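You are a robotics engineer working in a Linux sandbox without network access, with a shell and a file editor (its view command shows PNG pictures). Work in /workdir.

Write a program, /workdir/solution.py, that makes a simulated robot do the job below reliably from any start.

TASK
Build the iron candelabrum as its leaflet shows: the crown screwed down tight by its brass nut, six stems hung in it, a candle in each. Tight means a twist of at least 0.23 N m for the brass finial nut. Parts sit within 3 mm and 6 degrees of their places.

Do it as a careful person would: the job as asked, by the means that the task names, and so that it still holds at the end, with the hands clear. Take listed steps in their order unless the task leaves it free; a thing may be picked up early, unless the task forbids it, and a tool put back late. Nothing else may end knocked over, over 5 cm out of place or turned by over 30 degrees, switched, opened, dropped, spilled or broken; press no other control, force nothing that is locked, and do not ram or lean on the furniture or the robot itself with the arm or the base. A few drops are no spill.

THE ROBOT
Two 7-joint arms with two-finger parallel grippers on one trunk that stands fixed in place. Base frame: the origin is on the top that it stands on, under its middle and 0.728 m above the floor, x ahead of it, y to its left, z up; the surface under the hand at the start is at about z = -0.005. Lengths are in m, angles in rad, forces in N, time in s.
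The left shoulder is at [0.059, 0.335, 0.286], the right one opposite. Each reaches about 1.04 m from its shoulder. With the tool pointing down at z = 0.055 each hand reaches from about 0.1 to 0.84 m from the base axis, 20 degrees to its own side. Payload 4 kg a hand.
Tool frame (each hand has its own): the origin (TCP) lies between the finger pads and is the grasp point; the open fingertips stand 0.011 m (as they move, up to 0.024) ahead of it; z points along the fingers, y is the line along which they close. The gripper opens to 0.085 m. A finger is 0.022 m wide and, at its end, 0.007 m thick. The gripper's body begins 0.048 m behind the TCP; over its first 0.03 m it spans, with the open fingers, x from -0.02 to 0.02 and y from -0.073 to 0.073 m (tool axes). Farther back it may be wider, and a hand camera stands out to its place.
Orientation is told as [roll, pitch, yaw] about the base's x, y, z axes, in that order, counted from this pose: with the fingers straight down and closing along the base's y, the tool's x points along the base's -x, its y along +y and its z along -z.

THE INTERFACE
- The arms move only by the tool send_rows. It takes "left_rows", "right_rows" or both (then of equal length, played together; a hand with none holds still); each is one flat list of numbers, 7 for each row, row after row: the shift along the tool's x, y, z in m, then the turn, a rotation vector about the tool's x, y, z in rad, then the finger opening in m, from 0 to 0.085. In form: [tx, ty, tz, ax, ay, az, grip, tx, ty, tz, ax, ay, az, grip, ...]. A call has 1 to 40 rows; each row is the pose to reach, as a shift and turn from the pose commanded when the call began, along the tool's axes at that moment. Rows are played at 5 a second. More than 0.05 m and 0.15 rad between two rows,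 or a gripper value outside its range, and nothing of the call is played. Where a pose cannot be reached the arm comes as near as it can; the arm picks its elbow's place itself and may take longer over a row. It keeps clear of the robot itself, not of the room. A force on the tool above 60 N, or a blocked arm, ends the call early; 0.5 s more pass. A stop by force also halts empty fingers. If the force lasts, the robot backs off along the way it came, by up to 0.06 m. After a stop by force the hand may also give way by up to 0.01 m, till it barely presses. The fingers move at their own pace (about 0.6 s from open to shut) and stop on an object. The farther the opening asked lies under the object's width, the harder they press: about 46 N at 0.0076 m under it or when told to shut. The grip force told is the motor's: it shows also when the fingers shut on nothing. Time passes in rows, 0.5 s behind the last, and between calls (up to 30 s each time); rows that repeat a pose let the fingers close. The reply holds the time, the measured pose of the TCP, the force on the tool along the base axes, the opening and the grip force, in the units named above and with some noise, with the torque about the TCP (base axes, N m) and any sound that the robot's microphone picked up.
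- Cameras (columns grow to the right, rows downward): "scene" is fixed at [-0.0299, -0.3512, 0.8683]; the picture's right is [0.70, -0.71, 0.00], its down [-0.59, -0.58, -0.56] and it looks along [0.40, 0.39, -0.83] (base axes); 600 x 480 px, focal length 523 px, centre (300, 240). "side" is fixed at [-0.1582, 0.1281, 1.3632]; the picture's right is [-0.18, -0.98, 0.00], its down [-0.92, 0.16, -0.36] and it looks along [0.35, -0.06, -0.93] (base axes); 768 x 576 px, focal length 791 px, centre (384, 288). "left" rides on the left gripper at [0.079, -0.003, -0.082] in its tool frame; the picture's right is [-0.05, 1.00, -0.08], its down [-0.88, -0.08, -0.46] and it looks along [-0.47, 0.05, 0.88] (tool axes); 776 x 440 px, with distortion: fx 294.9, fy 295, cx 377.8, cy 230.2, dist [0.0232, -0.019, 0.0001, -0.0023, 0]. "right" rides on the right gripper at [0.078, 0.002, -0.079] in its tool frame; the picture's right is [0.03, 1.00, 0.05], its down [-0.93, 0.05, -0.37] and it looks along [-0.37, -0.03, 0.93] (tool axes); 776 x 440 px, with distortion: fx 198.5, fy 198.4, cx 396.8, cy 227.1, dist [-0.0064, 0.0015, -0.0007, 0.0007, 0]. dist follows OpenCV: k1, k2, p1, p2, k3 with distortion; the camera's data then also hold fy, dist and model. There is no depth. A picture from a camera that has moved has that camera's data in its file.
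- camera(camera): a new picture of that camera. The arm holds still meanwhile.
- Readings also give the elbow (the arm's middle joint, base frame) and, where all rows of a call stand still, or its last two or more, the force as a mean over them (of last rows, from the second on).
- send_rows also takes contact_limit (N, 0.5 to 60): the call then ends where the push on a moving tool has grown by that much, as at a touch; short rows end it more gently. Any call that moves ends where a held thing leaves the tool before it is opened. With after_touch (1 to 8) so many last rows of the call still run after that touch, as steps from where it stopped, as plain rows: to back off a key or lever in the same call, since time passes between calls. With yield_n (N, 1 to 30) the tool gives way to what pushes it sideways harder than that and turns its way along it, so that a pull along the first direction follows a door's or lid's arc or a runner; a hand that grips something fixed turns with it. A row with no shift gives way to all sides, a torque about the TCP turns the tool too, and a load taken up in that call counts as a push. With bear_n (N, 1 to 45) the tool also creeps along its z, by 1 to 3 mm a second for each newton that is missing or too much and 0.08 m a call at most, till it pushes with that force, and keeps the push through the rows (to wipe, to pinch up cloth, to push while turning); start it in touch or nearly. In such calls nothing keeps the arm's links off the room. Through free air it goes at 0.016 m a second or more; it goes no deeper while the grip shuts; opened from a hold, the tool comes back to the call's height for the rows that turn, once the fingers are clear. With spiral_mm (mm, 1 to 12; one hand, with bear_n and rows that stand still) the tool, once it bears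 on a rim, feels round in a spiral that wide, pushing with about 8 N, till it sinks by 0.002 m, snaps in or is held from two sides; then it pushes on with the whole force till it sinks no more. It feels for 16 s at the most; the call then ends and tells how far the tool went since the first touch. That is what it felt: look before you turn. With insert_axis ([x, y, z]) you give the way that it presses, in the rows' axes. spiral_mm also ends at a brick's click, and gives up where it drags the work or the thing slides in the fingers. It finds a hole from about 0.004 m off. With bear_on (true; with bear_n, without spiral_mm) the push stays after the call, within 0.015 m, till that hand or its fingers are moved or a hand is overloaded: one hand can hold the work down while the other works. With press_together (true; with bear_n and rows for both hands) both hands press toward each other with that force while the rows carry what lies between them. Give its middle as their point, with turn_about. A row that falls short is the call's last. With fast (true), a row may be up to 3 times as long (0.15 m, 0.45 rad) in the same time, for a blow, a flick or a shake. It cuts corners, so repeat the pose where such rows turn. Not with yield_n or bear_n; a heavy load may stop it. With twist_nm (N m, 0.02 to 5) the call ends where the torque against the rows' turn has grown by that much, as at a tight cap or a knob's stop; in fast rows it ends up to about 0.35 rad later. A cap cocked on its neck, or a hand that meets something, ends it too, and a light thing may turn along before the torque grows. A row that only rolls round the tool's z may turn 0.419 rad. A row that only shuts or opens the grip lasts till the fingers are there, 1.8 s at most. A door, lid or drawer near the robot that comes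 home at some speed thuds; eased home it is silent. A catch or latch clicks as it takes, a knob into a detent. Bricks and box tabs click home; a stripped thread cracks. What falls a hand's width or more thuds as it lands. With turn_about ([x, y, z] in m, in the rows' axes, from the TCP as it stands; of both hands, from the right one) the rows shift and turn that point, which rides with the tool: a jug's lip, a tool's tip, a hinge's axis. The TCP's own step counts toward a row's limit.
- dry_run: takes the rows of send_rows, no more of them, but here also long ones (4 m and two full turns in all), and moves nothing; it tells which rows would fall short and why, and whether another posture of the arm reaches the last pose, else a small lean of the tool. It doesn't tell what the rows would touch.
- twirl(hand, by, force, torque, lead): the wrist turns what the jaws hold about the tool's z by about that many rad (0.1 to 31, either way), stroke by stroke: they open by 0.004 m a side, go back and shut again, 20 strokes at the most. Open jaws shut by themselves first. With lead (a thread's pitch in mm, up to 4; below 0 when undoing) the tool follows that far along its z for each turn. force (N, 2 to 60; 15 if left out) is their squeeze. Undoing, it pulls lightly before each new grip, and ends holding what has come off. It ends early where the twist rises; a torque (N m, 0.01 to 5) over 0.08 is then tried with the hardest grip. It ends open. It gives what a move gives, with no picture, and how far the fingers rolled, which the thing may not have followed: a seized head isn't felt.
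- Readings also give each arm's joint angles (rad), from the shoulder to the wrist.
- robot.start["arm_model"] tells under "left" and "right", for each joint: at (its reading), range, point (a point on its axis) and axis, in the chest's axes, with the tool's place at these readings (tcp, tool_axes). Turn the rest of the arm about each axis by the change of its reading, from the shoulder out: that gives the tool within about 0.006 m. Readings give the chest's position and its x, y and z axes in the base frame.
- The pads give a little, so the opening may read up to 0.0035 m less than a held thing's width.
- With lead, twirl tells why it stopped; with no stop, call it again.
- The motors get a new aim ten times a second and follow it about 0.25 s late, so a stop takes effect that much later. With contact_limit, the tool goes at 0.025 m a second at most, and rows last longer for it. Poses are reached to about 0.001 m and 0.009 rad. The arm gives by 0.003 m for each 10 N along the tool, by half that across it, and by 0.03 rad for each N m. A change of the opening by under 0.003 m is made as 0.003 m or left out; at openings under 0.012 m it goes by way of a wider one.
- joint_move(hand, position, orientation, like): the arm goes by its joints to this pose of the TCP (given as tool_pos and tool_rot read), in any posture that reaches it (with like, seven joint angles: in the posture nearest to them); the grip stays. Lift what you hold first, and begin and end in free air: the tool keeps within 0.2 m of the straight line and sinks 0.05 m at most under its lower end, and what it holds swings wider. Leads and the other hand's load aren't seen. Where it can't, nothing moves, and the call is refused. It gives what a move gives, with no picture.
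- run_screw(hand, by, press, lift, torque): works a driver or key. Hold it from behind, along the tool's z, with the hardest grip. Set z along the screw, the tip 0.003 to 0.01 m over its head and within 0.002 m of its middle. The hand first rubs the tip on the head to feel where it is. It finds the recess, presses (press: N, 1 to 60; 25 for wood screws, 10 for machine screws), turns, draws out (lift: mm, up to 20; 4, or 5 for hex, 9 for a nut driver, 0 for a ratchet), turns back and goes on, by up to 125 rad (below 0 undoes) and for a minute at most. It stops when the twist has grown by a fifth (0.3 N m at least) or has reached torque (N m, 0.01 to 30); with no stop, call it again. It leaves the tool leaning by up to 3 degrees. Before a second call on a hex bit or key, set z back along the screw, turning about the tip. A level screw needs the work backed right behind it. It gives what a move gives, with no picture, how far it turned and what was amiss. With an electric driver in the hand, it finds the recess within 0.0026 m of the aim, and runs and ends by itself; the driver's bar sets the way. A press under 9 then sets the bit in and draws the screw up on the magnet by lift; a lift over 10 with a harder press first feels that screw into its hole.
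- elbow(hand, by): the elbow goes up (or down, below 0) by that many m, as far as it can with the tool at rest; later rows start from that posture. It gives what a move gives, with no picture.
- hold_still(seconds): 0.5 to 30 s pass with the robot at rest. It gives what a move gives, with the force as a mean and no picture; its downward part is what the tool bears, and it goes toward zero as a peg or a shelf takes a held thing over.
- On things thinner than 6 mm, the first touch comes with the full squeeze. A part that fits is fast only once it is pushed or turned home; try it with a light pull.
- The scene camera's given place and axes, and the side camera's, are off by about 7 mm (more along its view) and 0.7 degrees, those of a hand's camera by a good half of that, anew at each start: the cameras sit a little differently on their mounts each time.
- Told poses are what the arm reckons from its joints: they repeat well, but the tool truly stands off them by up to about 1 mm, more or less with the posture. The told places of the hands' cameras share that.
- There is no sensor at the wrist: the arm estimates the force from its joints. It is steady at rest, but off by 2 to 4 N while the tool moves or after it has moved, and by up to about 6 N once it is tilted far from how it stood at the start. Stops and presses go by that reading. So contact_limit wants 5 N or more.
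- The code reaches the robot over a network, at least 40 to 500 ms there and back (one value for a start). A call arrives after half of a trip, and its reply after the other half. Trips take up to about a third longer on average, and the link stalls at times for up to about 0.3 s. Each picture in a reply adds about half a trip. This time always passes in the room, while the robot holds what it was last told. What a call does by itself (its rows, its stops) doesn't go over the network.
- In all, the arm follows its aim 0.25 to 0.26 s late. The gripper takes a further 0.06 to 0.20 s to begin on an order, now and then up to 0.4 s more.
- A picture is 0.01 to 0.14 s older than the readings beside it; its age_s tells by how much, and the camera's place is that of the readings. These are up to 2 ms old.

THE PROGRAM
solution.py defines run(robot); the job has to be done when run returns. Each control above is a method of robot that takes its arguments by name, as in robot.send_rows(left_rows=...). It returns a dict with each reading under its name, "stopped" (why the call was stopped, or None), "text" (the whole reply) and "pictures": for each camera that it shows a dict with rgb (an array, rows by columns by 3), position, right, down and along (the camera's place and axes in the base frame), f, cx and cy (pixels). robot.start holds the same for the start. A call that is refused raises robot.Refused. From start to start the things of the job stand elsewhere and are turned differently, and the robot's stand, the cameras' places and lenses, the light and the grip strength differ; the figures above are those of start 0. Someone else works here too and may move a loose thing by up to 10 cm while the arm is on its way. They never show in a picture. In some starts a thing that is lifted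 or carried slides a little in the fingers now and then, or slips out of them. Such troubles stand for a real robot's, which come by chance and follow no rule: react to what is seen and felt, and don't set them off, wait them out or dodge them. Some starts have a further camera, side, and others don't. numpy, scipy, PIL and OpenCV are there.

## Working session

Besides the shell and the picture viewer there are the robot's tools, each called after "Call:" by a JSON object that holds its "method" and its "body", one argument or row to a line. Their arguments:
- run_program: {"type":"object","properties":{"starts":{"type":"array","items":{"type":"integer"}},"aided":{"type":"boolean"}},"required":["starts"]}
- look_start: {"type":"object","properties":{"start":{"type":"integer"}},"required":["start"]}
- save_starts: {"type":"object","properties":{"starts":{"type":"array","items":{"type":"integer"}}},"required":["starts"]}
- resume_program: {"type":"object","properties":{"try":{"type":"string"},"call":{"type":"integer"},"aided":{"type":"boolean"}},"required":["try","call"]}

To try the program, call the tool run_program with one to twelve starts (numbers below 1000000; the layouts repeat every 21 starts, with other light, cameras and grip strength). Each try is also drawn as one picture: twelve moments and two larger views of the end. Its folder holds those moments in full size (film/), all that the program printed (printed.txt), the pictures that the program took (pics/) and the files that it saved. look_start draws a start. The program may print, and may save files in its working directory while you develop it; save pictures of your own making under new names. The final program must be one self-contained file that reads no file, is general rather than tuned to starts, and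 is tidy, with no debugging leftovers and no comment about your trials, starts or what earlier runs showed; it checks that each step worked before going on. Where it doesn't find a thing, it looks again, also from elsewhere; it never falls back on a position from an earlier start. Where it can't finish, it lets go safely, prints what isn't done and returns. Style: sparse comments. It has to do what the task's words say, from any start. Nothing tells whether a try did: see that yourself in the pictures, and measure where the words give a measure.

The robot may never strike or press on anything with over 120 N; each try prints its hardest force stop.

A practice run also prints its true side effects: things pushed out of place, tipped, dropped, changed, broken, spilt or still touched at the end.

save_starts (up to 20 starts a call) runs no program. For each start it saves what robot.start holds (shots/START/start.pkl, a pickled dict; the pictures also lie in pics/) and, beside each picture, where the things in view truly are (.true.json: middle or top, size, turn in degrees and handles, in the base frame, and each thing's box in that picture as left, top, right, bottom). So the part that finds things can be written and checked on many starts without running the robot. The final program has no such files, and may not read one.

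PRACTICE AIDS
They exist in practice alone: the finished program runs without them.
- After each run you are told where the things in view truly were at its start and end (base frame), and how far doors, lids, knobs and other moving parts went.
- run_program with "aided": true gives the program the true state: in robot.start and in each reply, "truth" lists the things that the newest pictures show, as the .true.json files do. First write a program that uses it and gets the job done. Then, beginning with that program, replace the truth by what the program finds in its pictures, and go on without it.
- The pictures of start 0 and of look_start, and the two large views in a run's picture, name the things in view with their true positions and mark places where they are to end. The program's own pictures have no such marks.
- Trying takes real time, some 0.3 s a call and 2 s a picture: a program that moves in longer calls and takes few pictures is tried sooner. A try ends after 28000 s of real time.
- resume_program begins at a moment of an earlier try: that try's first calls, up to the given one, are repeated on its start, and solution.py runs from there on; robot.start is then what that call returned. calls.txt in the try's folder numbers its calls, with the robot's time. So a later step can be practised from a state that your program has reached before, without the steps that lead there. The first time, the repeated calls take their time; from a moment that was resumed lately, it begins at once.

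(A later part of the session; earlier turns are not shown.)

View /workdir/runs/046_start1031/film.png

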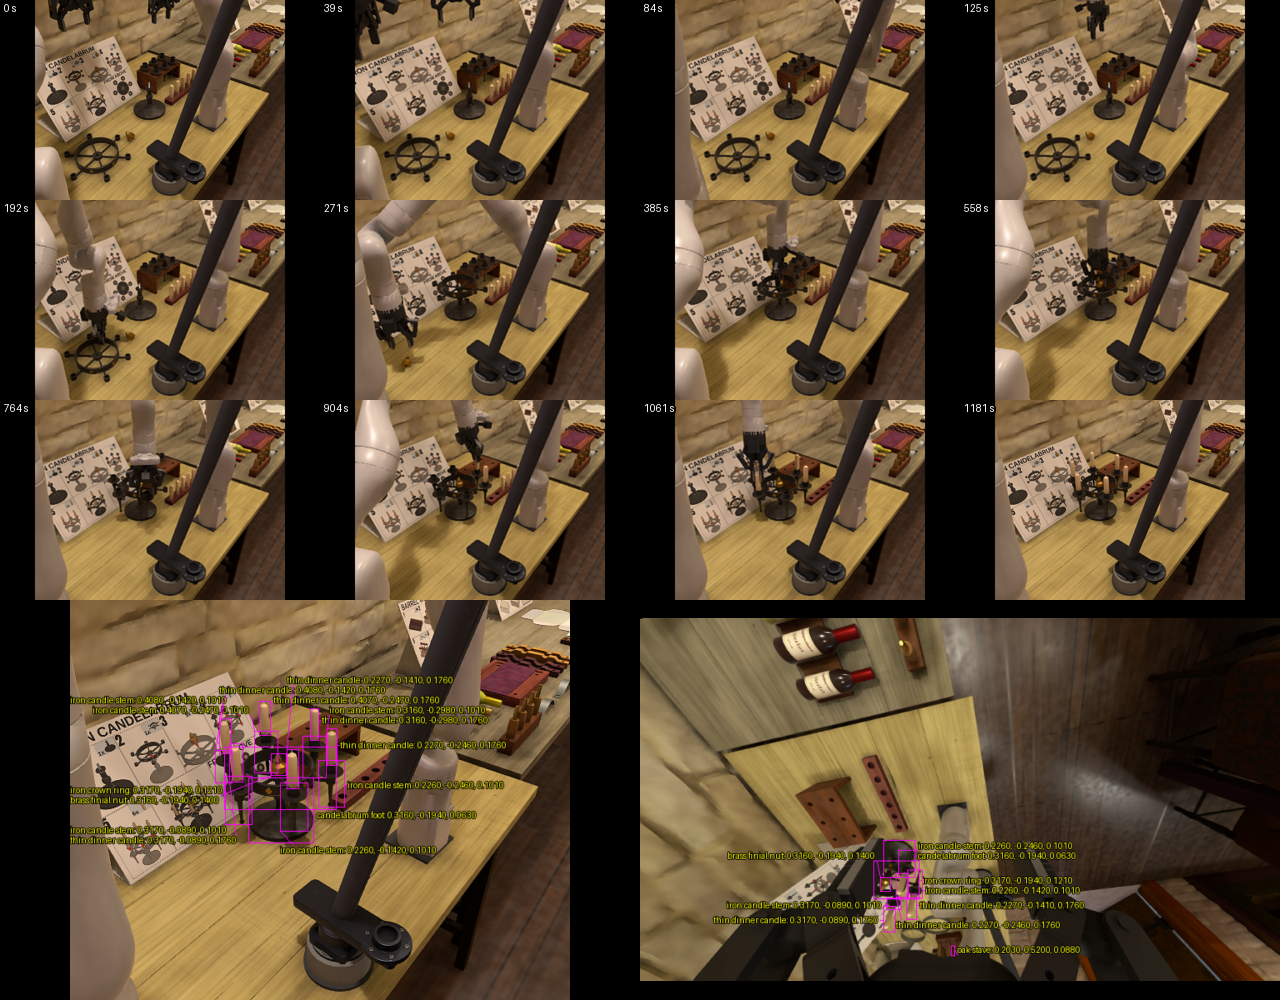

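View /workdir/runs/046_start1026/film.png

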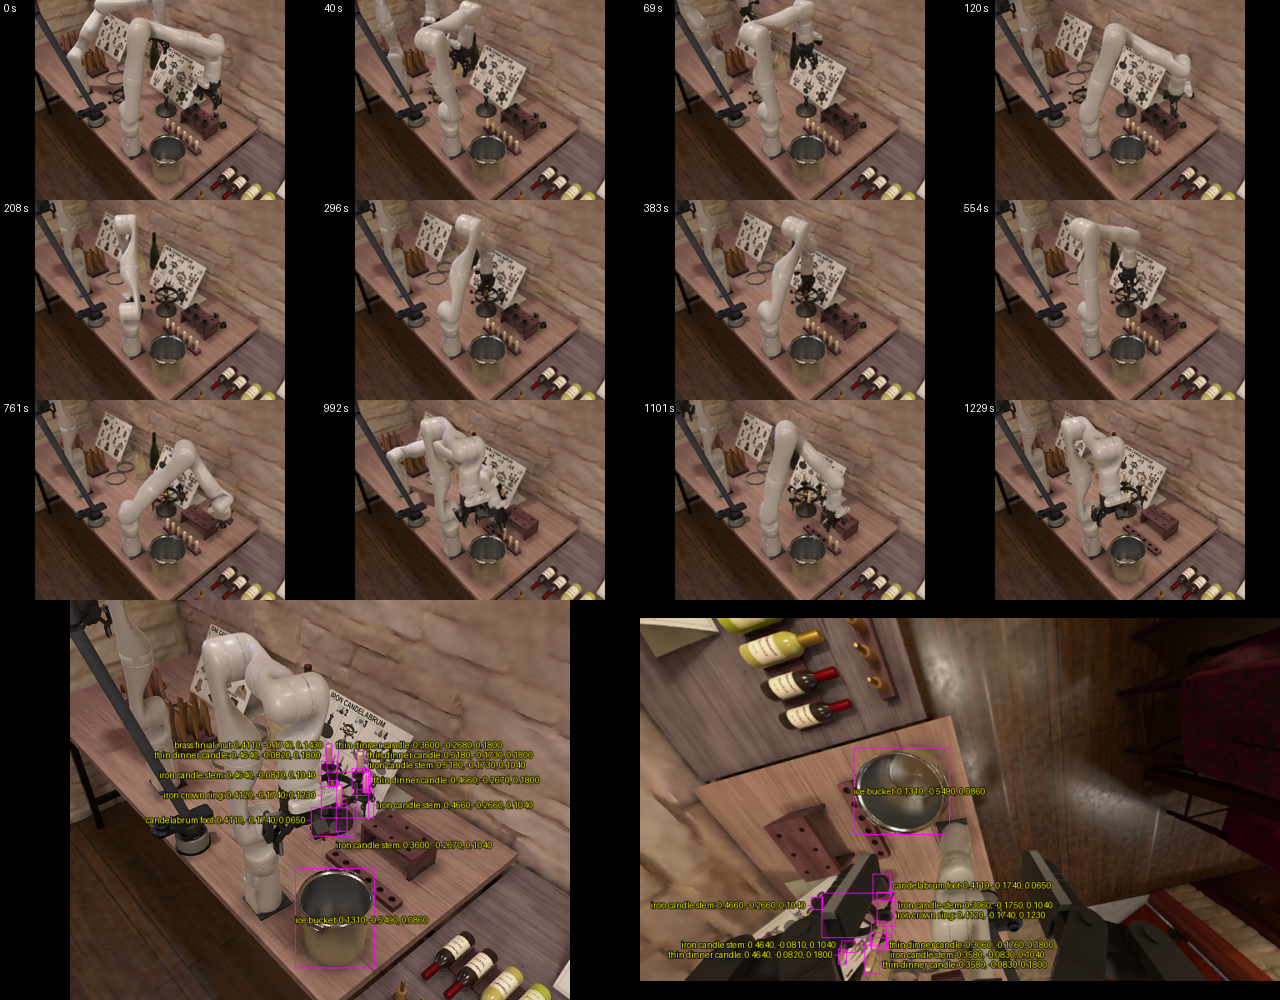

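```bash
cd /workdir && cat src/90_job.py
```

```text
# ---------------------------------------------------------------- the job

CROWN_YAWS = np.arange(6) * np.pi / 18
PATIENCE = 24


class Builder(Fitter):
    def __init__(self, robot):
        super().__init__(robot)
        self.foot_place = self.crown_place = np.zeros(3)
        self.seat_tries = self.detours = 0

    def crown_and_stems(self, centre, yaw):
        size = self.bench.size
        crown = Thing(CROWN, pose(rot(EZ * yaw), centre + EZ * COLLAR_TOP * size), size)
        return [crown] + [Thing(STEM, crown.T @ pose(p=spot * size), size) for spot in SEATS[STEM][1]]

    def crowding(self, reach, centre, yaw):
        """How little room the candelabrum, and a hand over each of its eyes, would have there."""
        parts = self.crown_and_stems(centre, yaw)
        hands = np.array([beads(stem.at(STEM_SEAT + 0.1), stem.at(STEM_SEAT + 0.3), 0.05) for stem in parts[1:]])
        gap = reach.room(np.vstack([part.balls() for part in parts]))
        covered = sum(max(0.155 * thing.size - norm((thing.at(0) - centre)[:2]), 0)
                      for shape in HOLES for thing in self.bench.all(shape) if thing.axis[2] > 0.9)
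        return 1500 * max(0.008 - gap, 0) + 60 * np.maximum(0.01 - reach.room(hands), 0).sum() + 150 * covered

    def room_round(self, foot):
        return Reach(self.arms[0], self.bench, self.bench.trunk, [foot, self.bench.the(CROWN)])

    def better_place(self, foot):
        """A small shift of the foot, if the candelabrum would not fit where it stands."""
        reach = self.room_round(foot)

        def cost(shift):
            return min(self.crowding(reach, foot.at(0) + shift, yaw) for yaw in CROWN_YAWS) + 40 * norm(shift)

        staying = cost(np.zeros(3))
        shifts = [length * way for length in (0.025, 0.042) for way in heading(np.arange(12) * np.pi / 6)] if staying > 3 else []
        shifts = [shift for shift in shifts if reach.room(foot.moved(shifted(foot.T, shift + EZ * 0.004)).balls()) > 0.008]
        shift = min(shifts, key=cost, default=np.zeros(3))
        return shift if cost(shift) < staying - 2 else None

    def nudge(self, thing, sites, grips):
        """Shoves a thing along the way of one of its sites. Returns whether a hand could."""
        visit = self.easiest([self.reach(arm, [thing]) for arm in self.arms], sites, grips)[1]
        if visit:
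            self.shove(visit)
        return bool(visit)

    def shift_foot(self, shift):
        foot = self.bench.the(FOOT)
        self.nudge(foot, [Site(foot, [(0, [EZ * 0.012, EZ * 0.012 + shift])])], grips_for(FOOT, foot.size))
        self.foot_place = foot.at(0)
        return True

    def drag_out(self, thing):
        if abs(thing.axis[2]) > 0.7 or self.detours >= 8:
            return False
        self.detours += 1
        room = Reach(self.arms[0], self.bench, self.bench.trunk, [thing]).room
        grips = [grip for by_rim in {False, thing.shape is STEM} for grip in odd_grips(thing, room, self.rng, by_rim)]
        return self.nudge(thing, ways_out(thing, self.bench), grips)

    def goals(self, shape):
        bench = self.bench
        seats = [seat for seat, _ in bench.free_seats(shape)]
        if shape is CROWN and seats:
            foot = bench.the(FOOT)
            reach = self.room_round(foot)
            return [site_of(seats[0].moved(pose(rot(EZ * yaw), seats[0].at(0))), bench, self.crowding(reach, foot.at(0), yaw))
                    for yaw in CROWN_YAWS]
        sites = [site_of(seat, bench) for seat in seats]
        if shape is STEM and any(stem.axis[2] < 0.9 for stem in bench.loose(STEM)):
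            # Eyes that a tilted hand can reach are kept for the stems that lie.
            reach = Reach(self.arms[0], bench, bench.trunk, bench.assembly())
            for site in sites:
                cup = site.thing.at(CUP_TOP)
                out = unit((cup - site.carrier.at(0)) * (1, 1, 0)) + 0.3 * EZ
                spans = [norm(cup + 0.3 * out - arm.chain.shoulder) for arm in self.arms]
                site.cost = 2 * (reach.room(beads(cup + 0.1 * out, cup + 0.3 * out, 0.045)) > 0) * (1 + 0.5 * (min(spans) > 0.28))
        return sites

    def free_spots(self, thing):
        bench, foot = self.bench, self.foot_place
        spots = Grid((*(foot[:2] - 0.5), bench.table), (*(foot[:2] + 0.5), bench.table), 0.025).points.reshape(-1, 3)
        taken = np.vstack([bench.solid([thing]), foot + 1.1 * EYES]
                          + [base * (1, 1, 0) + 0.6 * EYES for base in (EZ, *(arm.chain.shoulder for arm in self.arms))])
        room = spatial.cKDTree(taken[:, :2]).query(spots[:, :2])[0]
        top = spatial.cKDTree(bench.surface[abs(bench.surface[:, 2] - bench.table) < 0.007])
        solid = np.mean(top.query(spots[:, None] + np.vstack([0.3 * EYES, 0.8 * EYES]))[0] < 0.015, axis=1)
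        solid[norm(spots - self.crown_place) < 0.1] = 1
        worth = np.minimum(room, 0.14) + 0.15 * solid - 0.12 * norm(spots - foot) - 0.12 * norm(spots - 0.33 * EX)
        worth -= 1.5 * np.maximum(bench.beyond(spots) + 0.04, 0)
        worth -= room < (0.13 if thing.shape is CROWN else 0.06)
        chosen = []
        for _ in range(4):
            chosen.append(spots[worth.argmax()])
            worth[norm(spots - chosen[-1]) < 0.07] -= 0.5
        return chosen

    def parking(self, thing, lift=0.0):
        """Free places on the table, with poses from which the thing is easy to take."""
        shape, sites = thing.shape, []
        rise = STEM_RISE * (shape is STEM)
        lying = np.sqrt(1 - rise ** 2) * heading(np.arange(8) * np.pi / 4) + rise * EZ
        axes = [*lying] * (shape is not CROWN) + [EZ] * (shape is not STEM)
        reaches = [self.reach(arm, [thing]) for arm in self.arms]
        for (rank, spot), axis in itertools.product(enumerate(self.free_spots(thing)), axes):
            goal = thing.moved(along_axis(axis, spot - axis * shape.points[:, 2].mean()))
            site = Site(goal.moved(shifted(goal.T, EZ * (self.bench.table + lift - goal.points()[:, 2].min()))), [(0, [EZ * 0.06])])
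            standing = axis[2] == 1
            grips = [grip for grip in grips_for(shape, thing.size) if abs(lean(grip.tool) - (0 if standing else np.pi / 4)) < 0.1]
            site.cost = min(self.easiest(reaches, [site], grips)[0], 20) + 0.3 * rank + (not standing) * (8 if shape is CANDLE else 1)
            sites.append(site)
        return sorted(sites, key=lambda site: site.cost)[:16]

    def easiest(self, reaches, sites, grips):
        """The cheapest way to take a thing from one of these sites: the cost and the visit."""
        least, best = np.inf, None
        for grip, reach in itertools.product(grips, reaches):
            if visit := best_visit(reach, sites, grip, self.rest[reach.arm], True, self.shunned, least - grip.cost):
                least, best = visit.cost + grip.cost, visit
        return least, best

    def plan(self, thing, goals, firm=True):
        grips = [grip for grip in grips_for(thing.shape, thing.size) if grip.firm or not firm]
        return best_transfer([self.reach(arm, [thing]) for arm in self.arms], site_of(thing, self.bench), goals, grips, self.shunned)

    def move(self, visit, goals):
        if visit:
            to_seat = bool(goals[0].carrier)
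            self.seat_tries, self.detours = 3 * to_seat, 0 if to_seat else self.detours + 1
            self.take(visit)
            self.put(visit.arm, goals)
        return bool(visit)

    def park(self, thing):
        goals = self.parking(thing)
        return self.move(self.plan(thing, goals, firm=False)[1], goals) or self.drag_out(thing)

    def mount(self, shape):
        """Brings one more part of this shape to its seat, or nearer to it. Returns whether there was a way."""
        bench, goals = self.bench, self.goals(shape)
        loose = sorted(bench.loose(shape),
                       key=lambda thing: (thing.axis[2] < 0.9, bool(bench.socket(thing)), norm(thing.at(0) - self.foot_place)))
        options, floor = [], min(goal.cost for goal in goals)
        for thing in loose:
            cost, visit = self.plan(thing, goals)
            options.append((cost - floor, visit, goals))
            if cost - floor < 7:
                break
        for thing in loose if min(option[0] for option in options) > 10 and self.detours < 5 else ():
            parking = self.parking(thing)
            cost, visit = self.plan(thing, parking, firm=False)
            options.append((cost + 3 + 5 * self.detours, visit, parking))
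        return self.move(*min(options, key=lambda option: option[0])[1:]) or any(map(self.drag_out, loose))

    def shut_in(self):
        """The loose parts that would be much harder to take once the crown and the stems are up."""
        bench, found = self.bench, []
        crown = min(self.goals(CROWN), key=lambda site: site.cost).thing
        parts = self.crown_and_stems(crown.at(-COLLAR_TOP), np.arctan2(crown.T[1, 0], crown.T[0, 0]))
        for thing in bench.things:
            if thing.shape in PROBES and norm(thing.points()[:, :2] - crown.at(0)[:2]).min() < (0.3 if thing.shape is NUT else 0.18):
                later, early = copy.copy(bench), thing.shape is NUT or (thing.shape is STEM and thing.axis[2] > 0.9)
                later.things = [other for other in bench.things if other.shape is not CROWN] + (parts[:1] if early else parts)
                now, then = (self.easiest([Reach(arm, state, self.body(arm, True), [thing]) for arm in self.arms], [site_of(thing, state)],
                                          grips_for(thing.shape, thing.size))[0] for state in (bench, later))
                if then >= now + 4:
                    found.append(thing)
        return found

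    def chores(self):
        """What has to be done before the crown goes on."""
        foot = self.bench.the(FOOT)
        if norm(foot.at(0) - self.foot_place) > 0.015:
            shift = self.better_place(foot)
            if shift is not None:
                return [functools.partial(self.shift_foot, shift)]
            self.foot_place = foot.at(0)
        return [functools.partial(self.park, thing) for thing in self.shut_in() if self.detours < 4]

    def screw_down(self):
        nut = self.bench.the(NUT)
        # The wrist needs room to roll: neither close to its shoulder nor far from it.
        for arm in sorted(self.arms, key=lambda arm: abs(norm((nut.at(0) - arm.chain.shoulder)[:2]) - 0.44)):
            visit = best_visit(self.reach(arm, [nut]), [site_of(nut, self.bench)], grips_for(NUT, nut.size)[0], arm.q, True, self.shunned)
            if visit:
                self.tighten(visit)
                return True
        return False

    def unload(self, arm):
        """Seats the part that is still in the hand or, failing that, puts it on the table."""
        shape = arm.load.shape
        self.seat_tries -= 1
        ready = self.seat_tries >= 0 and self.bench.the(FOOT) and not (shape is CROWN and self.chores())
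        if not (ready and self.put(arm, self.goals(shape)) or self.put(arm, self.parking(arm.held, 0.003))):
            raise NoWay(f'no place for the {shape.name}')
        return True

    def step(self):
        """Does the next thing that the leaflet asks for. Returns False when nothing more can be done."""
        bench = self.bench
        for arm in self.arms:
            if arm.load:
                return self.unload(arm)
        if bench.free_seats(CROWN) and any(chore() for chore in self.chores()):
            return True
        for shape in SEATS:
            if bench.free_seats(shape) and bench.loose(shape) and self.mount(shape):
                return True
            if shape is NUT and not self.tight:
                return bool(bench.mounted(NUT)) and self.screw_down()
        return False

    def back_off(self):
        for arm in self.arms:
            if arm.way_out and not arm.load and arm.grip < arm.width - 0.002:
                arm.fingers(arm.width + 0.012)
            while arm.way_out:
                arm.line(arm.way_out.pop(0), 0.01)

    def recover(self, trouble):
        """Backs off, and looks at whatever the trouble has put in doubt."""
        self.back_off()
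        if self.visit and self.visit not in self.failed:
            self.failed.append(self.visit)
        if isinstance(trouble, Askew):
            views = self.inspect(self.visit.arm)
            if self.take_stock(views):
                self.find_missing(views)
        elif not isinstance(trouble, NoWay):
            self.review(self.visit.arm.T[:3, 3] if self.visit else self.foot_place)

    def check_all(self):
        """Looks the candelabrum over, and searches afresh for the parts that still lie about."""
        bench = self.bench
        strays = [thing for shape in SEATS for thing in bench.loose(shape) if not bench.socket(thing)]
        self.review(self.foot_place)
        for thing in strays:
            if thing in bench.things:
                bench.lose(thing)
                self.review(thing.at(0.05))

    def undone(self):
        short = [f'{COUNTS[shape] - len(self.bench.mounted(shape))} x {shape.name} not in place' for shape in SEATS
                 if len(self.bench.mounted(shape)) < COUNTS[shape]]
        return short + ['the nut is not tight'] * (not self.tight)

    def work(self):
        pending, troubles, checked = None, 0, False
        while troubles < PATIENCE:
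            try:
                if pending:
                    self.recover(pending)
                    pending = None
                if self.step():
                    self.visit, checked = None, False
                elif checked:
                    return
                else:
                    self.check_all()
                    checked = True
            except Trouble as trouble:
                print(trouble)
                pending, troubles = trouble, troubles + 1

    def withdraw(self):
        """Puts whatever is still held on the table and takes the hands clear."""
        for arm in self.arms * 4:
            try:
                self.back_off()
                if arm.load:
                    self.put(arm, self.parking(arm.held, 0.003))
                if self.in_the_way(arm):
                    self.retire(arm)
            except (Trouble, self.robot.Refused) as trouble:
                print(trouble)
                self.failed += [self.visit] * bool(self.visit)

    def build(self):
        try:
            self.survey()
            for crown in self.bench.all(CROWN):
                self.crown_place = crown.at(0)
            self.work()
        except (Trouble, self.robot.Refused) as trouble:
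            print(trouble)
        self.withdraw()


def run(robot):
    builder = Builder(robot)
    builder.build()
    print('Not done: ' + '; '.join(builder.undone()) if builder.undone() else 'The candelabrum is built.')
```

```bash
cd /workdir && sed -n 1,130p src/80_look.py; tail -12 runs/046_start1026/calls.txt; tail -12 runs/046_start1027/calls.txt; ls runs/046_start1026/pics | tail -6
```

```text
# ---------------------------------------------------------------- moving about and looking

class Explorer:
    # Tool places (x, y to the hand's own side), yaw and forward pitch in degrees.
    NEAR_STOPS = (0.28, 0.20, 0, 22), (0.24, 0.30, 15, 20), (0.20, 0.22, 0, -15), (0.27, 0.15, 35, 0)
    FAR_STOPS = (0.38, 0.16, 100, -10), (0.44, 0.27, 180, -5), (0.40, 0.40, 180, -25), (0.32, 0.52, 210, -15)

    def __init__(self, robot):
        self.robot, self.rng = robot, np.random.default_rng(0)
        self.arms = [Arm(robot, 'left'), Arm(robot, 'right')]
        self.bench = Bench([arm.column for arm in self.arms])
        self.rest = {}

    def other(self, arm):
        return self.arms[arm is self.arms[0]]

    def empty_arms(self):
        return [arm for arm in self.arms if not arm.load]

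    def body(self, arm, resting=False):
        """The rest of the robot as balls."""
        other = self.other(arm)
        T, places, _ = other.chain.forward(self.rest[other] if resting and self.in_the_way(other) else other.q)
        hand = [beads((0, 0, -0.03), (0, 0, -0.31), 0.065), beads((0.06, 0, -0.1), (0.05, 0, -0.16), 0.05)]
        if other.load:
            hand.append(np.pad(voxels(other.load.points(), 0.03), ((0, 0), (0, 1)), constant_values=0.025))
        return np.vstack([MAST_BALLS, arm.column, other.column, arm_balls(places), placed(T, np.vstack(hand))])

    def reach(self, arm, without=(), resting=True):
        return Reach(arm, self.bench, self.body(arm, resting), without)

    def in_the_way(self, arm):
        """Whether this arm goes to rest before the other travels."""
        return arm in self.rest and not (arm.load or arm.way_out) and abs(arm.q - self.rest[arm]).max() > 0.3

    def travel(self, arm, T, q):
        """Takes the tool to T in a posture like q."""
        if self.in_the_way(self.other(arm)):
            self.retire(self.other(arm))
        exact = arm.chain.solve(T, q)
        self.go(arm, q if exact is None else exact)

    def retire(self, arm):
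        """Takes an arm to rest; one that is hemmed in first goes back the way it came."""
        for _ in range(min(len(arm.trail), 16)):
            try:
                return self.go(arm, self.rest[arm])
            except NoWay:
                arm.step_back()
        self.go(arm, self.rest[arm])

    def go(self, arm, goal):
        """Goes in short steps, since a long joint move takes a way of its own; plans anew if the arm picks another posture."""
        obstacles = self.reach(arm, resting=False).obstacles
        for _ in range(4):
            for q in waypoints(plan_route(arm, goal, obstacles, self.bench.hazard, self.rng), 0.55 if arm.load else 1.0):
                arm.jump(q)
                if abs(arm.q - q).max() > 0.8:
                    break
            else:
                return arm.jump(goal)
        raise NoWay(f'the {arm.name} arm does not keep to its way')

    def snap(self, arm, close=True):
        """A picture; in a close one, no part of the robot but the fingers comes before the work."""
        picture = self.robot.camera(camera=arm.name)['pictures'][arm.name]
        return View(picture, arm.mount, arm.T, arm.width, () if close else np.vstack([self.body(arm), arm.links()]))

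    def choices(self, arm, tools, costs):
        """For each free tool pose the best way to stand there: cost, arm, pose and posture."""
        reach, balls = self.reach(arm), placed(np.array(tools), arm.hand())
        gaps = reach.room(balls)
        costs = costs + 40 * (Obstacles.AMPLE - gaps) + 3 * self.bench.hazard(balls) + 2 * self.in_the_way(self.other(arm))
        found = []
        for k in np.argsort(costs):
            q, awkward = reach.postures(tools[k]) if gaps[k] > 0.015 and costs[k] < 25 and len(found) < 40 else ((), ())
            if len(q):
                total = costs[k] + awkward + travel_cost(arm.q, q)
                found.append((total.min(), arm, tools[k], q[total.argmin()]))
        return found

    def snap_from(self, choices, close=False):
        for _, arm, T, q in sorted(choices, key=lambda choice: choice[0])[:3]:
            try:
                self.travel(arm, T, q)
                return [self.snap(arm, close)]
            except NoWay as trouble:
                print(trouble)
        return []

    def look(self, target, azimuth, slant, distance, close=False):
        """A picture of the target from about this side, slant from the vertical and distance, if there is one."""
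        choices = []
        for arm in self.empty_arms():
            lens = arm.lens @ pose(rot(EX * 0.2))
            tools, costs = [], []
            for turn, share, more in itertools.product((0, -0.5, 0.5), (1, 0.6, 0.2), (0, 0.06, 0.14)):
                out = np.sin(slant * share) * heading(azimuth + turn) + np.cos(slant * share) * EZ
                for roll in np.arange(8) * np.pi / 4:
                    tools.append(along_axis(-out, target + out * (distance + more)) @ pose(rot(EZ * roll)) @ inverse(lens))
                    costs.append(2 * abs(turn) + 4 * (1 - share) + 20 * more + 0.5 * lean(tools[-1]) ** 2)
            choices += self.choices(arm, tools, np.array(costs))
        return self.snap_from(choices, close)

    def look_round(self, target, slant, distance, count=5):
        first = self.rng.uniform(0, 2 * np.pi)
        return [view for k in range(count) for view in self.look(target, first + 2 * np.pi * k / count, slant, distance)]

    def tour(self, stops):
        views = []
        for (x, y, yaw, pitch), arm in itertools.product(stops, self.empty_arms()):
            place = np.array([x, y * arm.side, TALLEST + 0.06])
            if self.bench.wall:
                normal, distance = self.bench.wall
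                place -= normal * max(0, place @ normal - distance + 0.18)
            ways = list(itertools.product((0, -20, 20, -40, 40), (1, 0.5, 0)))
            tools = [tool_down(place, np.radians(yaw + turn) * arm.side) @ pose(rot(-EY * np.radians(pitch * share)))
                     for turn, share in ways]
            views += self.snap_from(self.choices(arm, tools, np.array([abs(turn) / 30 + 4 * (1 - share) for turn, share in ways])))
        return views

    def choose_rest(self, arm):
        angles = np.radians([100, 125, 150, 75]) * arm.side
        tools = [tool_down(arm.chain.shoulder + 0.27 * heading(a) + 0.17 * EZ, a + np.pi) for a in angles]
        choices = self.choices(arm, tools, 2.0 * np.arange(len(tools)))
        return min(choices, key=lambda choice: choice[0])[3] if choices else arm.q


481 1202.5 s joint_move
482 1202.8 s camera
483 1206.5 s joint_move
484 1206.8 s camera
485 1210.8 s joint_move
486 1213.4 s joint_move
487 1213.7 s camera
488 1216.5 s joint_move
489 1216.9 s camera
490 1221.9 s joint_move
491 1225.1 s joint_move
492 1228.8 s joint_move
505 1200.5 s joint_move
506 1203.4 s joint_move
507 1203.6 s camera
508 1206.6 s joint_move
509 1209.2 s joint_move
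510 1211.7 s joint_move
511 1214.2 s joint_move
512 1214.4 s camera
513 1219.0 s joint_move
514 1222.0 s joint_move
515 1225.2 s joint_move
516 1228.2 s joint_move
537_right.json
537_right.png
540_right.json
540_right.png
542_right.json
542_right.png
```

```bash
cd /workdir && sed -n '/^# Shoulder and elbow/,$p' src/60_arm.py
```

```text
# Shoulder and elbow angles that keep the hand high and near its own base.
TUCKS = (-0.05, 1.25), (-0.35, 1.5)


def plan_route(arm, goal, obstacles, hazard, rng):
    """Postures through which the arm gets to the goal posture: the best way through a graph whose legs are tried as needed."""
    chain, hand = arm.chain, arm.hand()
    # A load may swing in the fingers.
    sway = arm.load.balls()[::4] if arm.load else np.zeros((1, 4))
    sway[:, 3] = 0.3 * norm(sway[:, :3])

    def gaps_and_tolls(postures):
        tools, places, _ = chain.forward(postures)
        balls, links, swept = placed(tools, hand), arm_balls(places), placed(tools, sway)
        both = np.concatenate([balls, links], 1)
        gaps = np.minimum(obstacles.room(both), self_gap(balls, links))
        near, swinging = obstacles.AMPLE - gaps, obstacles.AMPLE - obstacles.room(swept)
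        return gaps, 2000 * near ** 2 + 500 * swinging ** 2 + hazard(both) + 20 * hazard(swept) / max(len(sway), 20)

    def toll(leg):
        for step in (0.15, 0.025):
            gaps, tolls = gaps_and_tolls(along_route(leg, step))
            if gaps.min() < least:
                return np.inf
        return tolls.mean() * norm((leg[1] - leg[0]) * JOINT_REACH) / step

    def length(a, b):
        return abs(a - b).max(axis=-1) + 0.3 * abs(a - b) @ JOINT_REACH + 0.3

    ends = np.array([arm.q, goal])
    least = min(0.002, gaps_and_tolls(ends)[0].min() - 0.001)
    best, route = length(*ends) + toll(ends), ends
    if best < length(*ends) + 1:
        return route
    raised = [chain.solve(shifted(chain.forward(q)[0], EZ * by), q) for q in np.linspace(*ends, 3) for by in (0.06, 0.14, 0.24, 0.36)]
    raised += [np.array([q[0], shoulder, 0, elbow, *q[4:]]) for q in np.linspace(*ends, 5) for shoulder, elbow in TUCKS]
    raised = np.array([*ends] + [q for q in raised if q is not None and chain.margin(q).min() > 0.03])
    a, b = raised[rng.integers(len(raised), size=(2, 500))]
    mixed = a + rng.uniform(size=a.shape) * (b - a) + rng.normal(size=a.shape) * rng.uniform(0.1, 0.7, (len(a), 1))
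    gaps, tolls = gaps_and_tolls(mixed)
    order = np.argsort(8 * tolls + length(mixed, arm.q) + length(mixed, goal) + rng.uniform(0, 2, len(mixed)))
    nodes = np.vstack([raised, mixed[order][(gaps > 0.012)[order] & (chain.margin(mixed).min(axis=1) > 0.1)[order]][:45]])
    costs, tried = length(nodes[:, None], nodes), set()
    for _ in range(700):
        totals, before = csgraph.dijkstra(costs, indices=0, return_predecessors=True)
        if totals[1] >= best - 0.5 - 0.02 * len(tried):
            break
        way = [1]
        while way[0]:
            way.insert(0, before[way[0]])
        for i, j in set(zip(way, way[1:])) - tried:
            tried |= {(i, j), (j, i)}
            costs[i, j] = costs[j, i] = costs[i, j] + toll(nodes[[i, j]])
        if costs[way[:-1], way[1:]].sum() < best:
            best, route = costs[way[:-1], way[1:]].sum(), nodes[way]
    if best == np.inf:
        raise NoWay(f'no free way for the {arm.name} arm')
    return route


def waypoints(route, step):
    return np.vstack([np.linspace(a, b, int(abs(b - a).max() / step) + 2)[1:] for a, b in zip(route, route[1:])])[:-1]
```

Call:
{"method": "run_program", "body": {
  "starts": [31036,31037,31038,31039,31040,31041,31042,31043,31044,31045,31046,31047]
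}}

```text
start 31036: the program ran to its end; ended at 1279 s after 590 calls; force stops 0; side effects: none; picture: runs/047_start31036/film.png
truly, at the start (base frame, m): candelabrum foot middle [0.34, 0.012, 0.064], turned 45.0 degrees; iron crown ring middle [0.262, 0.334, 0.005], turned -14.0 degrees; iron candle stem middle [0.356, -0.152, 0.009], turned 142.0 degrees; thin dinner candle middle [0.292, -0.118, 0.043], turned -90.0 degrees; iron candle stem middle [0.422, -0.228, 0.062], turned -90.0 degrees; thin dinner candle middle [0.292, -0.166, 0.043], turned -90.0 degrees; iron candle stem middle [0.422, -0.297, 0.062], turned -90.0 degrees; thin dinner candle middle [0.292, -0.214, 0.043], turned -90.0 degrees; iron candle stem middle [0.491, -0.159, 0.062], turned -90.0 degrees; thin dinner candle middle [0.293, -0.262, 0.043], turned -90.0 degrees; iron candle stem middle [0.491, -0.227, 0.062], turned -90.0 degrees; thin dinner candle middle [0.293, -0.309, 0.043], turned -90.0 degrees; iron candle stem middle [0.552, -0.296, 0.009], turned 153.0 degrees; thin dinner candle middle [0.293, -0.357, 0.043], turned -90.0 degrees; brass finial nut middle [0.33, 0.181, 0.007], turned -27.0 degrees; candelabrum leaflet middle [0.571, 0.203, 0.123], turned -93.0 degrees
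truly, at the end (base frame, m): candelabrum foot middle [0.341, 0.012, 0.064], turned 46.0 degrees; iron crown ring middle [0.341, 0.013, 0.125], turned 0.0 degrees; iron candle stem middle [0.286, 0.108, 0.105], turned -73.0 degrees; thin dinner candle middle [0.287, -0.083, 0.183], turned -74.0 degrees; iron candle stem middle [0.287, -0.082, 0.105], turned -29.0 degrees; thin dinner candle middle [0.397, -0.082, 0.183], turned -75.0 degrees; iron candle stem middle [0.231, 0.013, 0.105], turned -75.0 degrees; thin dinner candle middle [0.451, 0.013, 0.183], turned -60.0 degrees; iron candle stem middle [0.451, 0.014, 0.105], turned -75.0 degrees; thin dinner candle middle [0.231, 0.013, 0.183], turned -75.0 degrees; iron candle stem middle [0.396, 0.109, 0.105], turned -45.0 degrees; thin dinner candle middle [0.396, 0.108, 0.183], turned -44.0 degrees; iron candle stem middle [0.397, -0.082, 0.105], turned 131.0 degrees; thin dinner candle middle [0.286, 0.108, 0.183], turned -119.0 degrees; brass finial nut middle [0.341, 0.012, 0.145], turned 146.0 degrees; opened merlot bottle middle [0.117, 0.541, 0.146], turned -37.0 degrees
the stem is not where it should be
the stem has moved in the fingers
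the stem is not where it should be
The candelabrum is built.

start 31037: the simulator could not run this start; take another

start 31038: the program ran to its end; ended at 1192 s after 486 calls; force stops 0; side effects: none; picture: runs/047_start31038/film.png
truly, at the start (base frame, m): candelabrum foot middle [0.346, 0.125, 0.068], turned 40.0 degrees; iron crown ring middle [0.246, 0.43, 0.008], turned -88.0 degrees; iron candle stem middle [0.38, -0.032, 0.065], turned -84.0 degrees; thin dinner candle middle [0.247, -0.003, 0.046], turned -84.0 degrees; iron candle stem middle [0.387, -0.101, 0.065], turned -84.0 degrees; thin dinner candle middle [0.252, -0.051, 0.046], turned -84.0 degrees; iron candle stem middle [0.394, -0.17, 0.065], turned -84.0 degrees; thin dinner candle middle [0.257, -0.099, 0.046], turned -84.0 degrees; iron candle stem middle [0.449, -0.024, 0.065], turned -84.0 degrees; thin dinner candle middle [0.262, -0.147, 0.046], turned -84.0 degrees; iron candle stem middle [0.456, -0.094, 0.065], turned -84.0 degrees; thin dinner candle middle [0.267, -0.195, 0.046], turned -84.0 degrees; iron candle stem middle [0.539, -0.137, 0.012], turned -86.0 degrees; thin dinner candle middle [0.272, -0.243, 0.046], turned -84.0 degrees; brass finial nut middle [0.18, 0.217, 0.01], turned 121.0 degrees; candelabrum leaflet middle [0.538, 0.282, 0.118], turned -80.0 degrees
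truly, at the end (base frame, m): candelabrum foot middle [0.346, 0.125, 0.068], turned 40.0 degrees; iron crown ring middle [0.346, 0.124, 0.129], turned -120.0 degrees; iron candle stem middle [0.458, 0.124, 0.109], turned -75.0 degrees; thin dinner candle middle [0.29, 0.027, 0.188], turned -75.0 degrees; iron candle stem middle [0.291, 0.027, 0.109], turned -60.0 degrees; thin dinner candle middle [0.403, 0.027, 0.188], turned -60.0 degrees; iron candle stem middle [0.291, 0.22, 0.109], turned -15.0 degrees; thin dinner candle middle [0.458, 0.124, 0.188], turned -54.0 degrees; iron candle stem middle [0.402, 0.22, 0.109], turned -30.0 degrees; thin dinner candle middle [0.235, 0.123, 0.188], turned -75.0 degrees; iron candle stem middle [0.235, 0.123, 0.109], turned -135.0 degrees; thin dinner candle middle [0.403, 0.22, 0.188], turned -30.0 degrees; iron candle stem middle [0.402, 0.028, 0.109], turned 24.0 degrees; thin dinner candle middle [0.291, 0.22, 0.188], turned -15.0 degrees; brass finial nut middle [0.346, 0.125, 0.149], turned 155.0 degrees; turned oak post middle [0.127, -0.59, 0.052], turned -84.0 degrees
The candelabrum is built.

start 31039: the program ran to its end; ended at 2034 s after 744 calls; force stops 0; side effects: none; picture: runs/047_start31039/film.png
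truly, at the start (base frame, m): candelabrum foot middle [0.194, -0.205, 0.065], turned 105.0 degrees; iron crown ring middle [0.222, 0.076, 0.01], turned -109.0 degrees; iron candle stem middle [0.407, -0.431, 0.063], turned -89.0 degrees; thin dinner candle middle [0.287, -0.395, 0.045], turned -89.0 degrees; iron candle stem middle [0.409, -0.496, 0.063], turned -89.0 degrees; thin dinner candle middle [0.288, -0.44, 0.045], turned -89.0 degrees; iron candle stem middle [0.41, -0.561, 0.063], turned -89.0 degrees; thin dinner candle middle [0.289, -0.486, 0.045], turned -89.0 degrees; iron candle stem middle [0.484, -0.39, 0.063], turned -155.0 degrees; thin dinner candle middle [0.29, -0.531, 0.045], turned -89.0 degrees; iron candle stem middle [0.474, -0.495, 0.063], turned -89.0 degrees; thin dinner candle middle [0.291, -0.576, 0.045], turned -89.0 degrees; iron candle stem middle [0.569, -0.594, 0.014], turned 37.0 degrees; thin dinner candle middle [0.291, -0.621, 0.045], turned -89.0 degrees; brass finial nut middle [0.389, -0.246, 0.012], turned 175.0 degrees; candelabrum leaflet middle [0.535, -0.143, 0.132], turned -88.0 degrees
truly, at the end (base frame, m): candelabrum foot middle [0.194, -0.205, 0.065], turned 105.0 degrees; iron crown ring middle [0.194, -0.204, 0.123], turned -90.0 degrees; iron candle stem middle [0.104, -0.152, 0.104], turned -30.0 degrees; thin dinner candle middle [0.194, -0.308, 0.178], turned -105.0 degrees; iron candle stem middle [0.194, -0.1, 0.104], turned 0.0 degrees; thin dinner candle middle [0.285, -0.256, 0.178], turned -90.0 degrees; iron candle stem middle [0.104, -0.256, 0.104], turned -120.0 degrees; thin dinner candle middle [0.285, -0.152, 0.178], turned -24.0 degrees; iron candle stem middle [0.285, -0.152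, 0.104], turned -110.0 degrees; thin dinner candle middle [0.195, -0.099, 0.178], turned 15.0 degrees; iron candle stem middle [0.284, -0.256, 0.104], turned -75.0 degrees; thin dinner candle middle [0.104, -0.151, 0.178], turned 41.0 degrees; iron candle stem middle [0.194, -0.308, 0.104], turned 165.0 degrees; thin dinner candle middle [0.104, -0.256, 0.178], turned -19.0 degrees; brass finial nut middle [0.194, -0.205, 0.142], turned -117.0 degrees; framed grape picture middle [0.131, -0.628, 0.074], turned -165.0 degrees
the nut slipped out of the right hand
the nut slipped out of the right hand
The candelabrum is built.

start 31040: the program ran to its end; ended at 1062 s after 479 calls; force stops 0; side effects: none; picture: runs/047_start31040/film.png
truly, at the start (base frame, m): candelabrum foot middle [0.292, -0.224, 0.063], turned 144.0 degrees; iron crown ring middle [0.245, 0.088, 0.007], turned -22.0 degrees; iron candle stem middle [0.377, -0.36, 0.06], turned -86.0 degrees; thin dinner candle middle [0.26, -0.329, 0.043], turned -86.0 degrees; iron candle stem middle [0.381, -0.426, 0.06], turned -86.0 degrees; thin dinner candle middle [0.263, -0.374, 0.043], turned -86.0 degrees; iron candle stem middle [0.386, -0.491, 0.06], turned -86.0 degrees; thin dinner candle middle [0.266, -0.42, 0.043], turned -86.0 degrees; iron candle stem middle [0.442, -0.356, 0.06], turned -86.0 degrees; thin dinner candle middle [0.269, -0.465, 0.043], turned -86.0 degrees; iron candle stem middle [0.447, -0.422, 0.06], turned -86.0 degrees; thin dinner candle middle [0.272, -0.511, 0.043], turned -86.0 degrees; iron candle stem middle [0.451, -0.487, 0.06], turned -86.0 degrees; thin dinner candle middle [0.275, -0.556, 0.043], turned -86.0 degrees; brass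 finial nut middle [0.233, -0.048, 0.009], turned -10.0 degrees; candelabrum leaflet middle [0.494, -0.08, 0.114], turned -86.0 degrees
truly, at the end (base frame, m): candelabrum foot middle [0.313, -0.193, 0.063], turned 145.0 degrees; iron crown ring middle [0.314, -0.193, 0.121], turned 30.0 degrees; iron candle stem middle [0.405, -0.245, 0.101], turned -60.0 degrees; thin dinner candle middle [0.224, -0.246, 0.176], turned -60.0 degrees; iron candle stem middle [0.314, -0.088, 0.101], turned 0.0 degrees; thin dinner candle middle [0.315, -0.297, 0.176], turned -90.0 degrees; iron candle stem middle [0.224, -0.141, 0.101], turned 0.0 degrees; thin dinner candle middle [0.405, -0.246, 0.176], turned -45.0 degrees; iron candle stem middle [0.405, -0.14, 0.101], turned -45.0 degrees; thin dinner candle middle [0.405, -0.141, 0.176], turned -29.0 degrees; iron candle stem middle [0.315, -0.297, 0.101], turned -30.0 degrees; thin dinner candle middle [0.314, -0.088, 0.176], turned -45.0 degrees; iron candle stem middle [0.224, -0.245, 0.101], turned -135.0 degrees; thin dinner candle middle [0.224, -0.14, 0.176], turned -75.0 degrees; brass finial nut middle [0.313, -0.193, 0.14], turned 91.0 degrees; oak stave middle [0.203, 0.52, 0.088], turned -86.0 degrees
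The candelabrum is built.

start 31041: the simulator could not run this start; take another

start 31042: the program ran to its end; ended at 1130 s after 472 calls; force stops 0; side effects: none; picture: runs/047_start31042/film.png
truly, at the start (base frame, m): candelabrum foot middle [0.393, 0.165, 0.071], turned -106.0 degrees; iron crown ring middle [0.274, 0.521, 0.01], turned 33.0 degrees; iron candle stem middle [0.441, -0.012, 0.068], turned -84.0 degrees; thin dinner candle middle [0.306, 0.016, 0.048], turned -84.0 degrees; iron candle stem middle [0.448, -0.083, 0.068], turned -84.0 degrees; thin dinner candle middle [0.311, -0.033, 0.048], turned -84.0 degrees; iron candle stem middle [0.461, -0.312, 0.014], turned 156.0 degrees; thin dinner candle middle [0.316, -0.082, 0.048], turned -84.0 degrees; iron candle stem middle [0.617, -0.017, 0.014], turned -122.0 degrees; thin dinner candle middle [0.321, -0.131, 0.048], turned -84.0 degrees; iron candle stem middle [0.519, -0.076, 0.068], turned -84.0 degrees; thin dinner candle middle [0.326, -0.181, 0.048], turned -84.0 degrees; iron candle stem middle [0.6, -0.147, 0.014], turned 135.0 degrees; thin dinner candle middle [0.331, -0.23, 0.048], turned -84.0 degrees; brass finial nut middle [0.327, 0.305, 0.012], turned 46.0 degrees; candelabrum leaflet middle [0.63, 0.34, 0.143], turned -86.0 degrees
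truly, at the end (base frame, m): candelabrum foot middle [0.393, 0.165, 0.071], turned -106.0 degrees; iron crown ring middle [0.393, 0.165, 0.134], turned 10.0 degrees; iron candle stem middle [0.506, 0.184, 0.113], turned -65.0 degrees; thin dinner candle middle [0.354, 0.058, 0.194], turned -80.0 degrees; iron candle stem middle [0.354, 0.058, 0.113], turned -140.0 degrees; thin dinner candle middle [0.467, 0.077, 0.194], turned -65.0 degrees; iron candle stem middle [0.467, 0.077, 0.113], turned -68.0 degrees; thin dinner candle middle [0.282, 0.145, 0.194], turned -65.0 degrees; iron candle stem middle [0.433, 0.272, 0.113], turned 165.0 degrees; thin dinner candle middle [0.506, 0.184, 0.194], turned -36.0 degrees; iron candle stem middle [0.282, 0.145, 0.113], turned -65.0 degrees; thin dinner candle middle [0.434, 0.272, 0.194], turned -35.0 degrees; iron candle stem middle [0.321, 0.252, 0.113], turned 26.0 degrees; thin dinner candle middle [0.321, 0.252, 0.194], turned -95.0 degrees; brass finial nut middle [0.393, 0.165, 0.154], turned -63.0 degrees; turned oak post middle [0.138, -0.561, 0.068], turned -84.0 degrees
The candelabrum is built.

start 31043: the program ran to its end; ended at 1304 s after 525 calls; force stops 0; side effects: none; picture: runs/047_start31043/film.png
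truly, at the start (base frame, m): candelabrum foot middle [0.284, 0.1, 0.071], turned 39.0 degrees; iron crown ring middle [0.337, 0.433, 0.012], turned -103.0 degrees; iron candle stem middle [0.341, -0.085, 0.068], turned -93.0 degrees; thin dinner candle middle [0.218, -0.036, 0.049], turned -93.0 degrees; iron candle stem middle [0.337, -0.153, 0.068], turned -93.0 degrees; thin dinner candle middle [0.215, -0.084, 0.049], turned -93.0 degrees; iron candle stem middle [0.333, -0.222, 0.068], turned -93.0 degrees; thin dinner candle middle [0.213, -0.132, 0.049], turned -93.0 degrees; iron candle stem middle [0.513, -0.089, 0.016], turned -44.0 degrees; thin dinner candle middle [0.21, -0.18, 0.049], turned -93.0 degrees; iron candle stem middle [0.512, -0.153, 0.016], turned 164.0 degrees; thin dinner candle middle [0.207, -0.227, 0.049], turned -93.0 degrees; iron candle stem middle [0.438, -0.255, 0.016], turned -153.0 degrees; thin dinner candle middle [0.204, -0.275, 0.049], turned -93.0 degrees; brass finial nut middle [0.25, 0.262, 0.014], turned -60.0 degrees; candelabrum leaflet middle [0.579, 0.184, 0.138], turned -93.0 degrees
truly, at the end (base frame, m): candelabrum foot middle [0.283, 0.1, 0.071], turned 35.0 degrees; iron crown ring middle [0.283, 0.1, 0.131], turned -125.0 degrees; iron candle stem middle [0.22, 0.01, 0.111], turned -65.0 degrees; thin dinner candle middle [0.22, 0.009, 0.19], turned -110.0 degrees; iron candle stem middle [0.393, 0.091, 0.111], turned -95.0 degrees; thin dinner candle middle [0.33, 0.0, 0.19], turned -80.0 degrees; iron candle stem middle [0.236, 0.2, 0.111], turned -20.0 degrees; thin dinner candle middle [0.393, 0.091, 0.19], turned -50.0 degrees; iron candle stem middle [0.33, 0.001, 0.111], turned -129.0 degrees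; thin dinner candle middle [0.172, 0.109, 0.19], turned -95.0 degrees; iron candle stem middle [0.172, 0.109, 0.111], turned -10.0 degrees; thin dinner candle middle [0.346, 0.19, 0.19], turned -65.0 degrees; iron candle stem middle [0.346, 0.19, 0.111], turned -49.0 degrees; thin dinner candle middle [0.236, 0.201, 0.19], turned -20.0 degrees; brass finial nut middle [0.283, 0.1, 0.151], turned -81.0 degrees; turned oak post middle [-0.05, -0.561, 0.095], turned -93.0 degrees
The candelabrum is built.

start 31044: the simulator could not run this start; take another

start 31045: the program ran to its end; ended at 1609 s after 584 calls; force stops 0; side effects: none; picture: runs/047_start31045/film.png
truly, at the start (base frame, m): candelabrum foot middle [0.224, -0.031, 0.064], turned 72.0 degrees; iron crown ring middle [0.256, 0.276, 0.007], turned 177.0 degrees; iron candle stem middle [0.281, -0.192, 0.061], turned -96.0 degrees; thin dinner candle middle [0.162, -0.14, 0.043], turned -96.0 degrees; iron candle stem middle [0.275, -0.258, 0.061], turned -96.0 degrees; thin dinner candle middle [0.158, -0.186, 0.043], turned -96.0 degrees; iron candle stem middle [0.268, -0.325, 0.061], turned -96.0 degrees; thin dinner candle middle [0.153, -0.232, 0.043], turned -96.0 degrees; iron candle stem middle [0.348, -0.199, 0.061], turned -96.0 degrees; thin dinner candle middle [0.148, -0.278, 0.043], turned -96.0 degrees; iron candle stem middle [0.444, -0.223, 0.01], turned 27.0 degrees; thin dinner candle middle [0.144, -0.325, 0.043], turned -96.0 degrees; iron candle stem middle [0.334, -0.332, 0.061], turned -96.0 degrees; thin dinner candle middle [0.139, -0.371, 0.043], turned -96.0 degrees; brass finial nut middle [0.088, 0.01, 0.009], turned -57.0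 degrees; candelabrum leaflet middle [0.485, 0.04, 0.125], turned -96.0 degrees
truly, at the end (base frame, m): candelabrum foot middle [0.237, -0.011, 0.064], turned 65.0 degrees; iron crown ring middle [0.237, -0.011, 0.123], turned -167.0 degrees; iron candle stem middle [0.31, -0.09, 0.103], turned -92.0 degrees; thin dinner candle middle [0.207, -0.113, 0.179], turned -92.0 degrees; iron candle stem middle [0.133, -0.035, 0.103], turned -152.0 degrees; thin dinner candle middle [0.31, -0.09, 0.179], turned -77.0 degrees; iron candle stem middle [0.342, 0.013, 0.103], turned -137.0 degrees; thin dinner candle middle [0.133, -0.035, 0.179], turned -91.0 degrees; iron candle stem middle [0.207, -0.113, 0.103], turned -92.0 degrees; thin dinner candle middle [0.343, 0.013, 0.179], turned -92.0 degrees; iron candle stem middle [0.269, 0.091, 0.103], turned -177.0 degrees; thin dinner candle middle [0.165, 0.066, 0.179], turned -137.0 degrees; iron candle stem middle [0.165, 0.067, 0.103], turned 24.0 degrees; thin dinner candle middle [0.27, 0.091, 0.179], turned -107.0 degrees; brass finial nut middle [0.237, -0.011, 0.142], turned -154.0 degrees; carafe middle [0.089, 0.519, 0.114], turned 106.0 degrees
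no free way for the right arm
the stem is not where it should be
The candelabrum is built.

start 31046: the program ran to its end; ended at 1197 s after 518 calls; force stops 0; side effects: none; picture: runs/047_start31046/film.png
truly, at the start (base frame, m): candelabrum foot middle [0.342, 0.053, 0.07], turned -135.0 degrees; iron crown ring middle [0.415, 0.354, 0.008], turned -84.0 degrees; iron candle stem middle [0.43, -0.167, 0.067], turned -93.0 degrees; thin dinner candle middle [0.297, -0.117, 0.047], turned -93.0 degrees; iron candle stem middle [0.426, -0.239, 0.067], turned -93.0 degrees; thin dinner candle middle [0.295, -0.167, 0.047], turned -93.0 degrees; iron candle stem middle [0.422, -0.311, 0.067], turned -93.0 degrees; thin dinner candle middle [0.292, -0.217, 0.047], turned -93.0 degrees; iron candle stem middle [0.502, -0.171, 0.067], turned -93.0 degrees; thin dinner candle middle [0.289, -0.267, 0.047], turned -93.0 degrees; iron candle stem middle [0.498, -0.243, 0.067], turned -93.0 degrees; thin dinner candle middle [0.286, -0.316, 0.047], turned -93.0 degrees; iron candle stem middle [0.494, -0.315, 0.067], turned -93.0 degrees; thin dinner candle middle [0.283, -0.366, 0.047], turned -93.0 degrees; brass finial nut middle [0.136, 0.25, 0.01], turned 78.0 degrees; candelabrum leaflet middle [0.69, 0.104, 0.137], turned -94.0 degrees
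truly, at the end (base frame, m): candelabrum foot middle [0.343, 0.054, 0.07], turned -146.0 degrees; iron crown ring middle [0.343, 0.054, 0.133], turned -100.0 degrees; iron candle stem middle [0.321, -0.059, 0.112], turned -55.0 degrees; thin dinner candle middle [0.321, -0.06, 0.194], turned -100.0 degrees; iron candle stem middle [0.235, 0.015, 0.112], turned -55.0 degrees; thin dinner candle middle [0.429, -0.021, 0.194], turned -70.0 degrees; iron candle stem middle [0.255, 0.128, 0.112], turned 25.0 degrees; thin dinner candle middle [0.45, 0.092, 0.194], turned -55.0 degrees; iron candle stem middle [0.429, -0.021, 0.112], turned -70.0 degrees; thin dinner candle middle [0.235, 0.015, 0.194], turned -55.0 degrees; iron candle stem middle [0.45, 0.092, 0.112], turned -56.0 degrees; thin dinner candle middle [0.363, 0.167, 0.194], turned -41.0 degrees; iron candle stem middle [0.363, 0.167, 0.112], turned -41.0 degrees; thin dinner candle middle [0.255, 0.128, 0.194], turned 6.0 degrees; brass finial nut middle [0.343, 0.054, 0.154], turned 55.0 degrees; turned oak post middle [0.033, -0.609, 0.115], turned -93.0 degrees
the nut slipped out of the right hand
the nut slipped out of the right hand
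The candelabrum is built.

start 31047: the simulator could not run this start; take another
```

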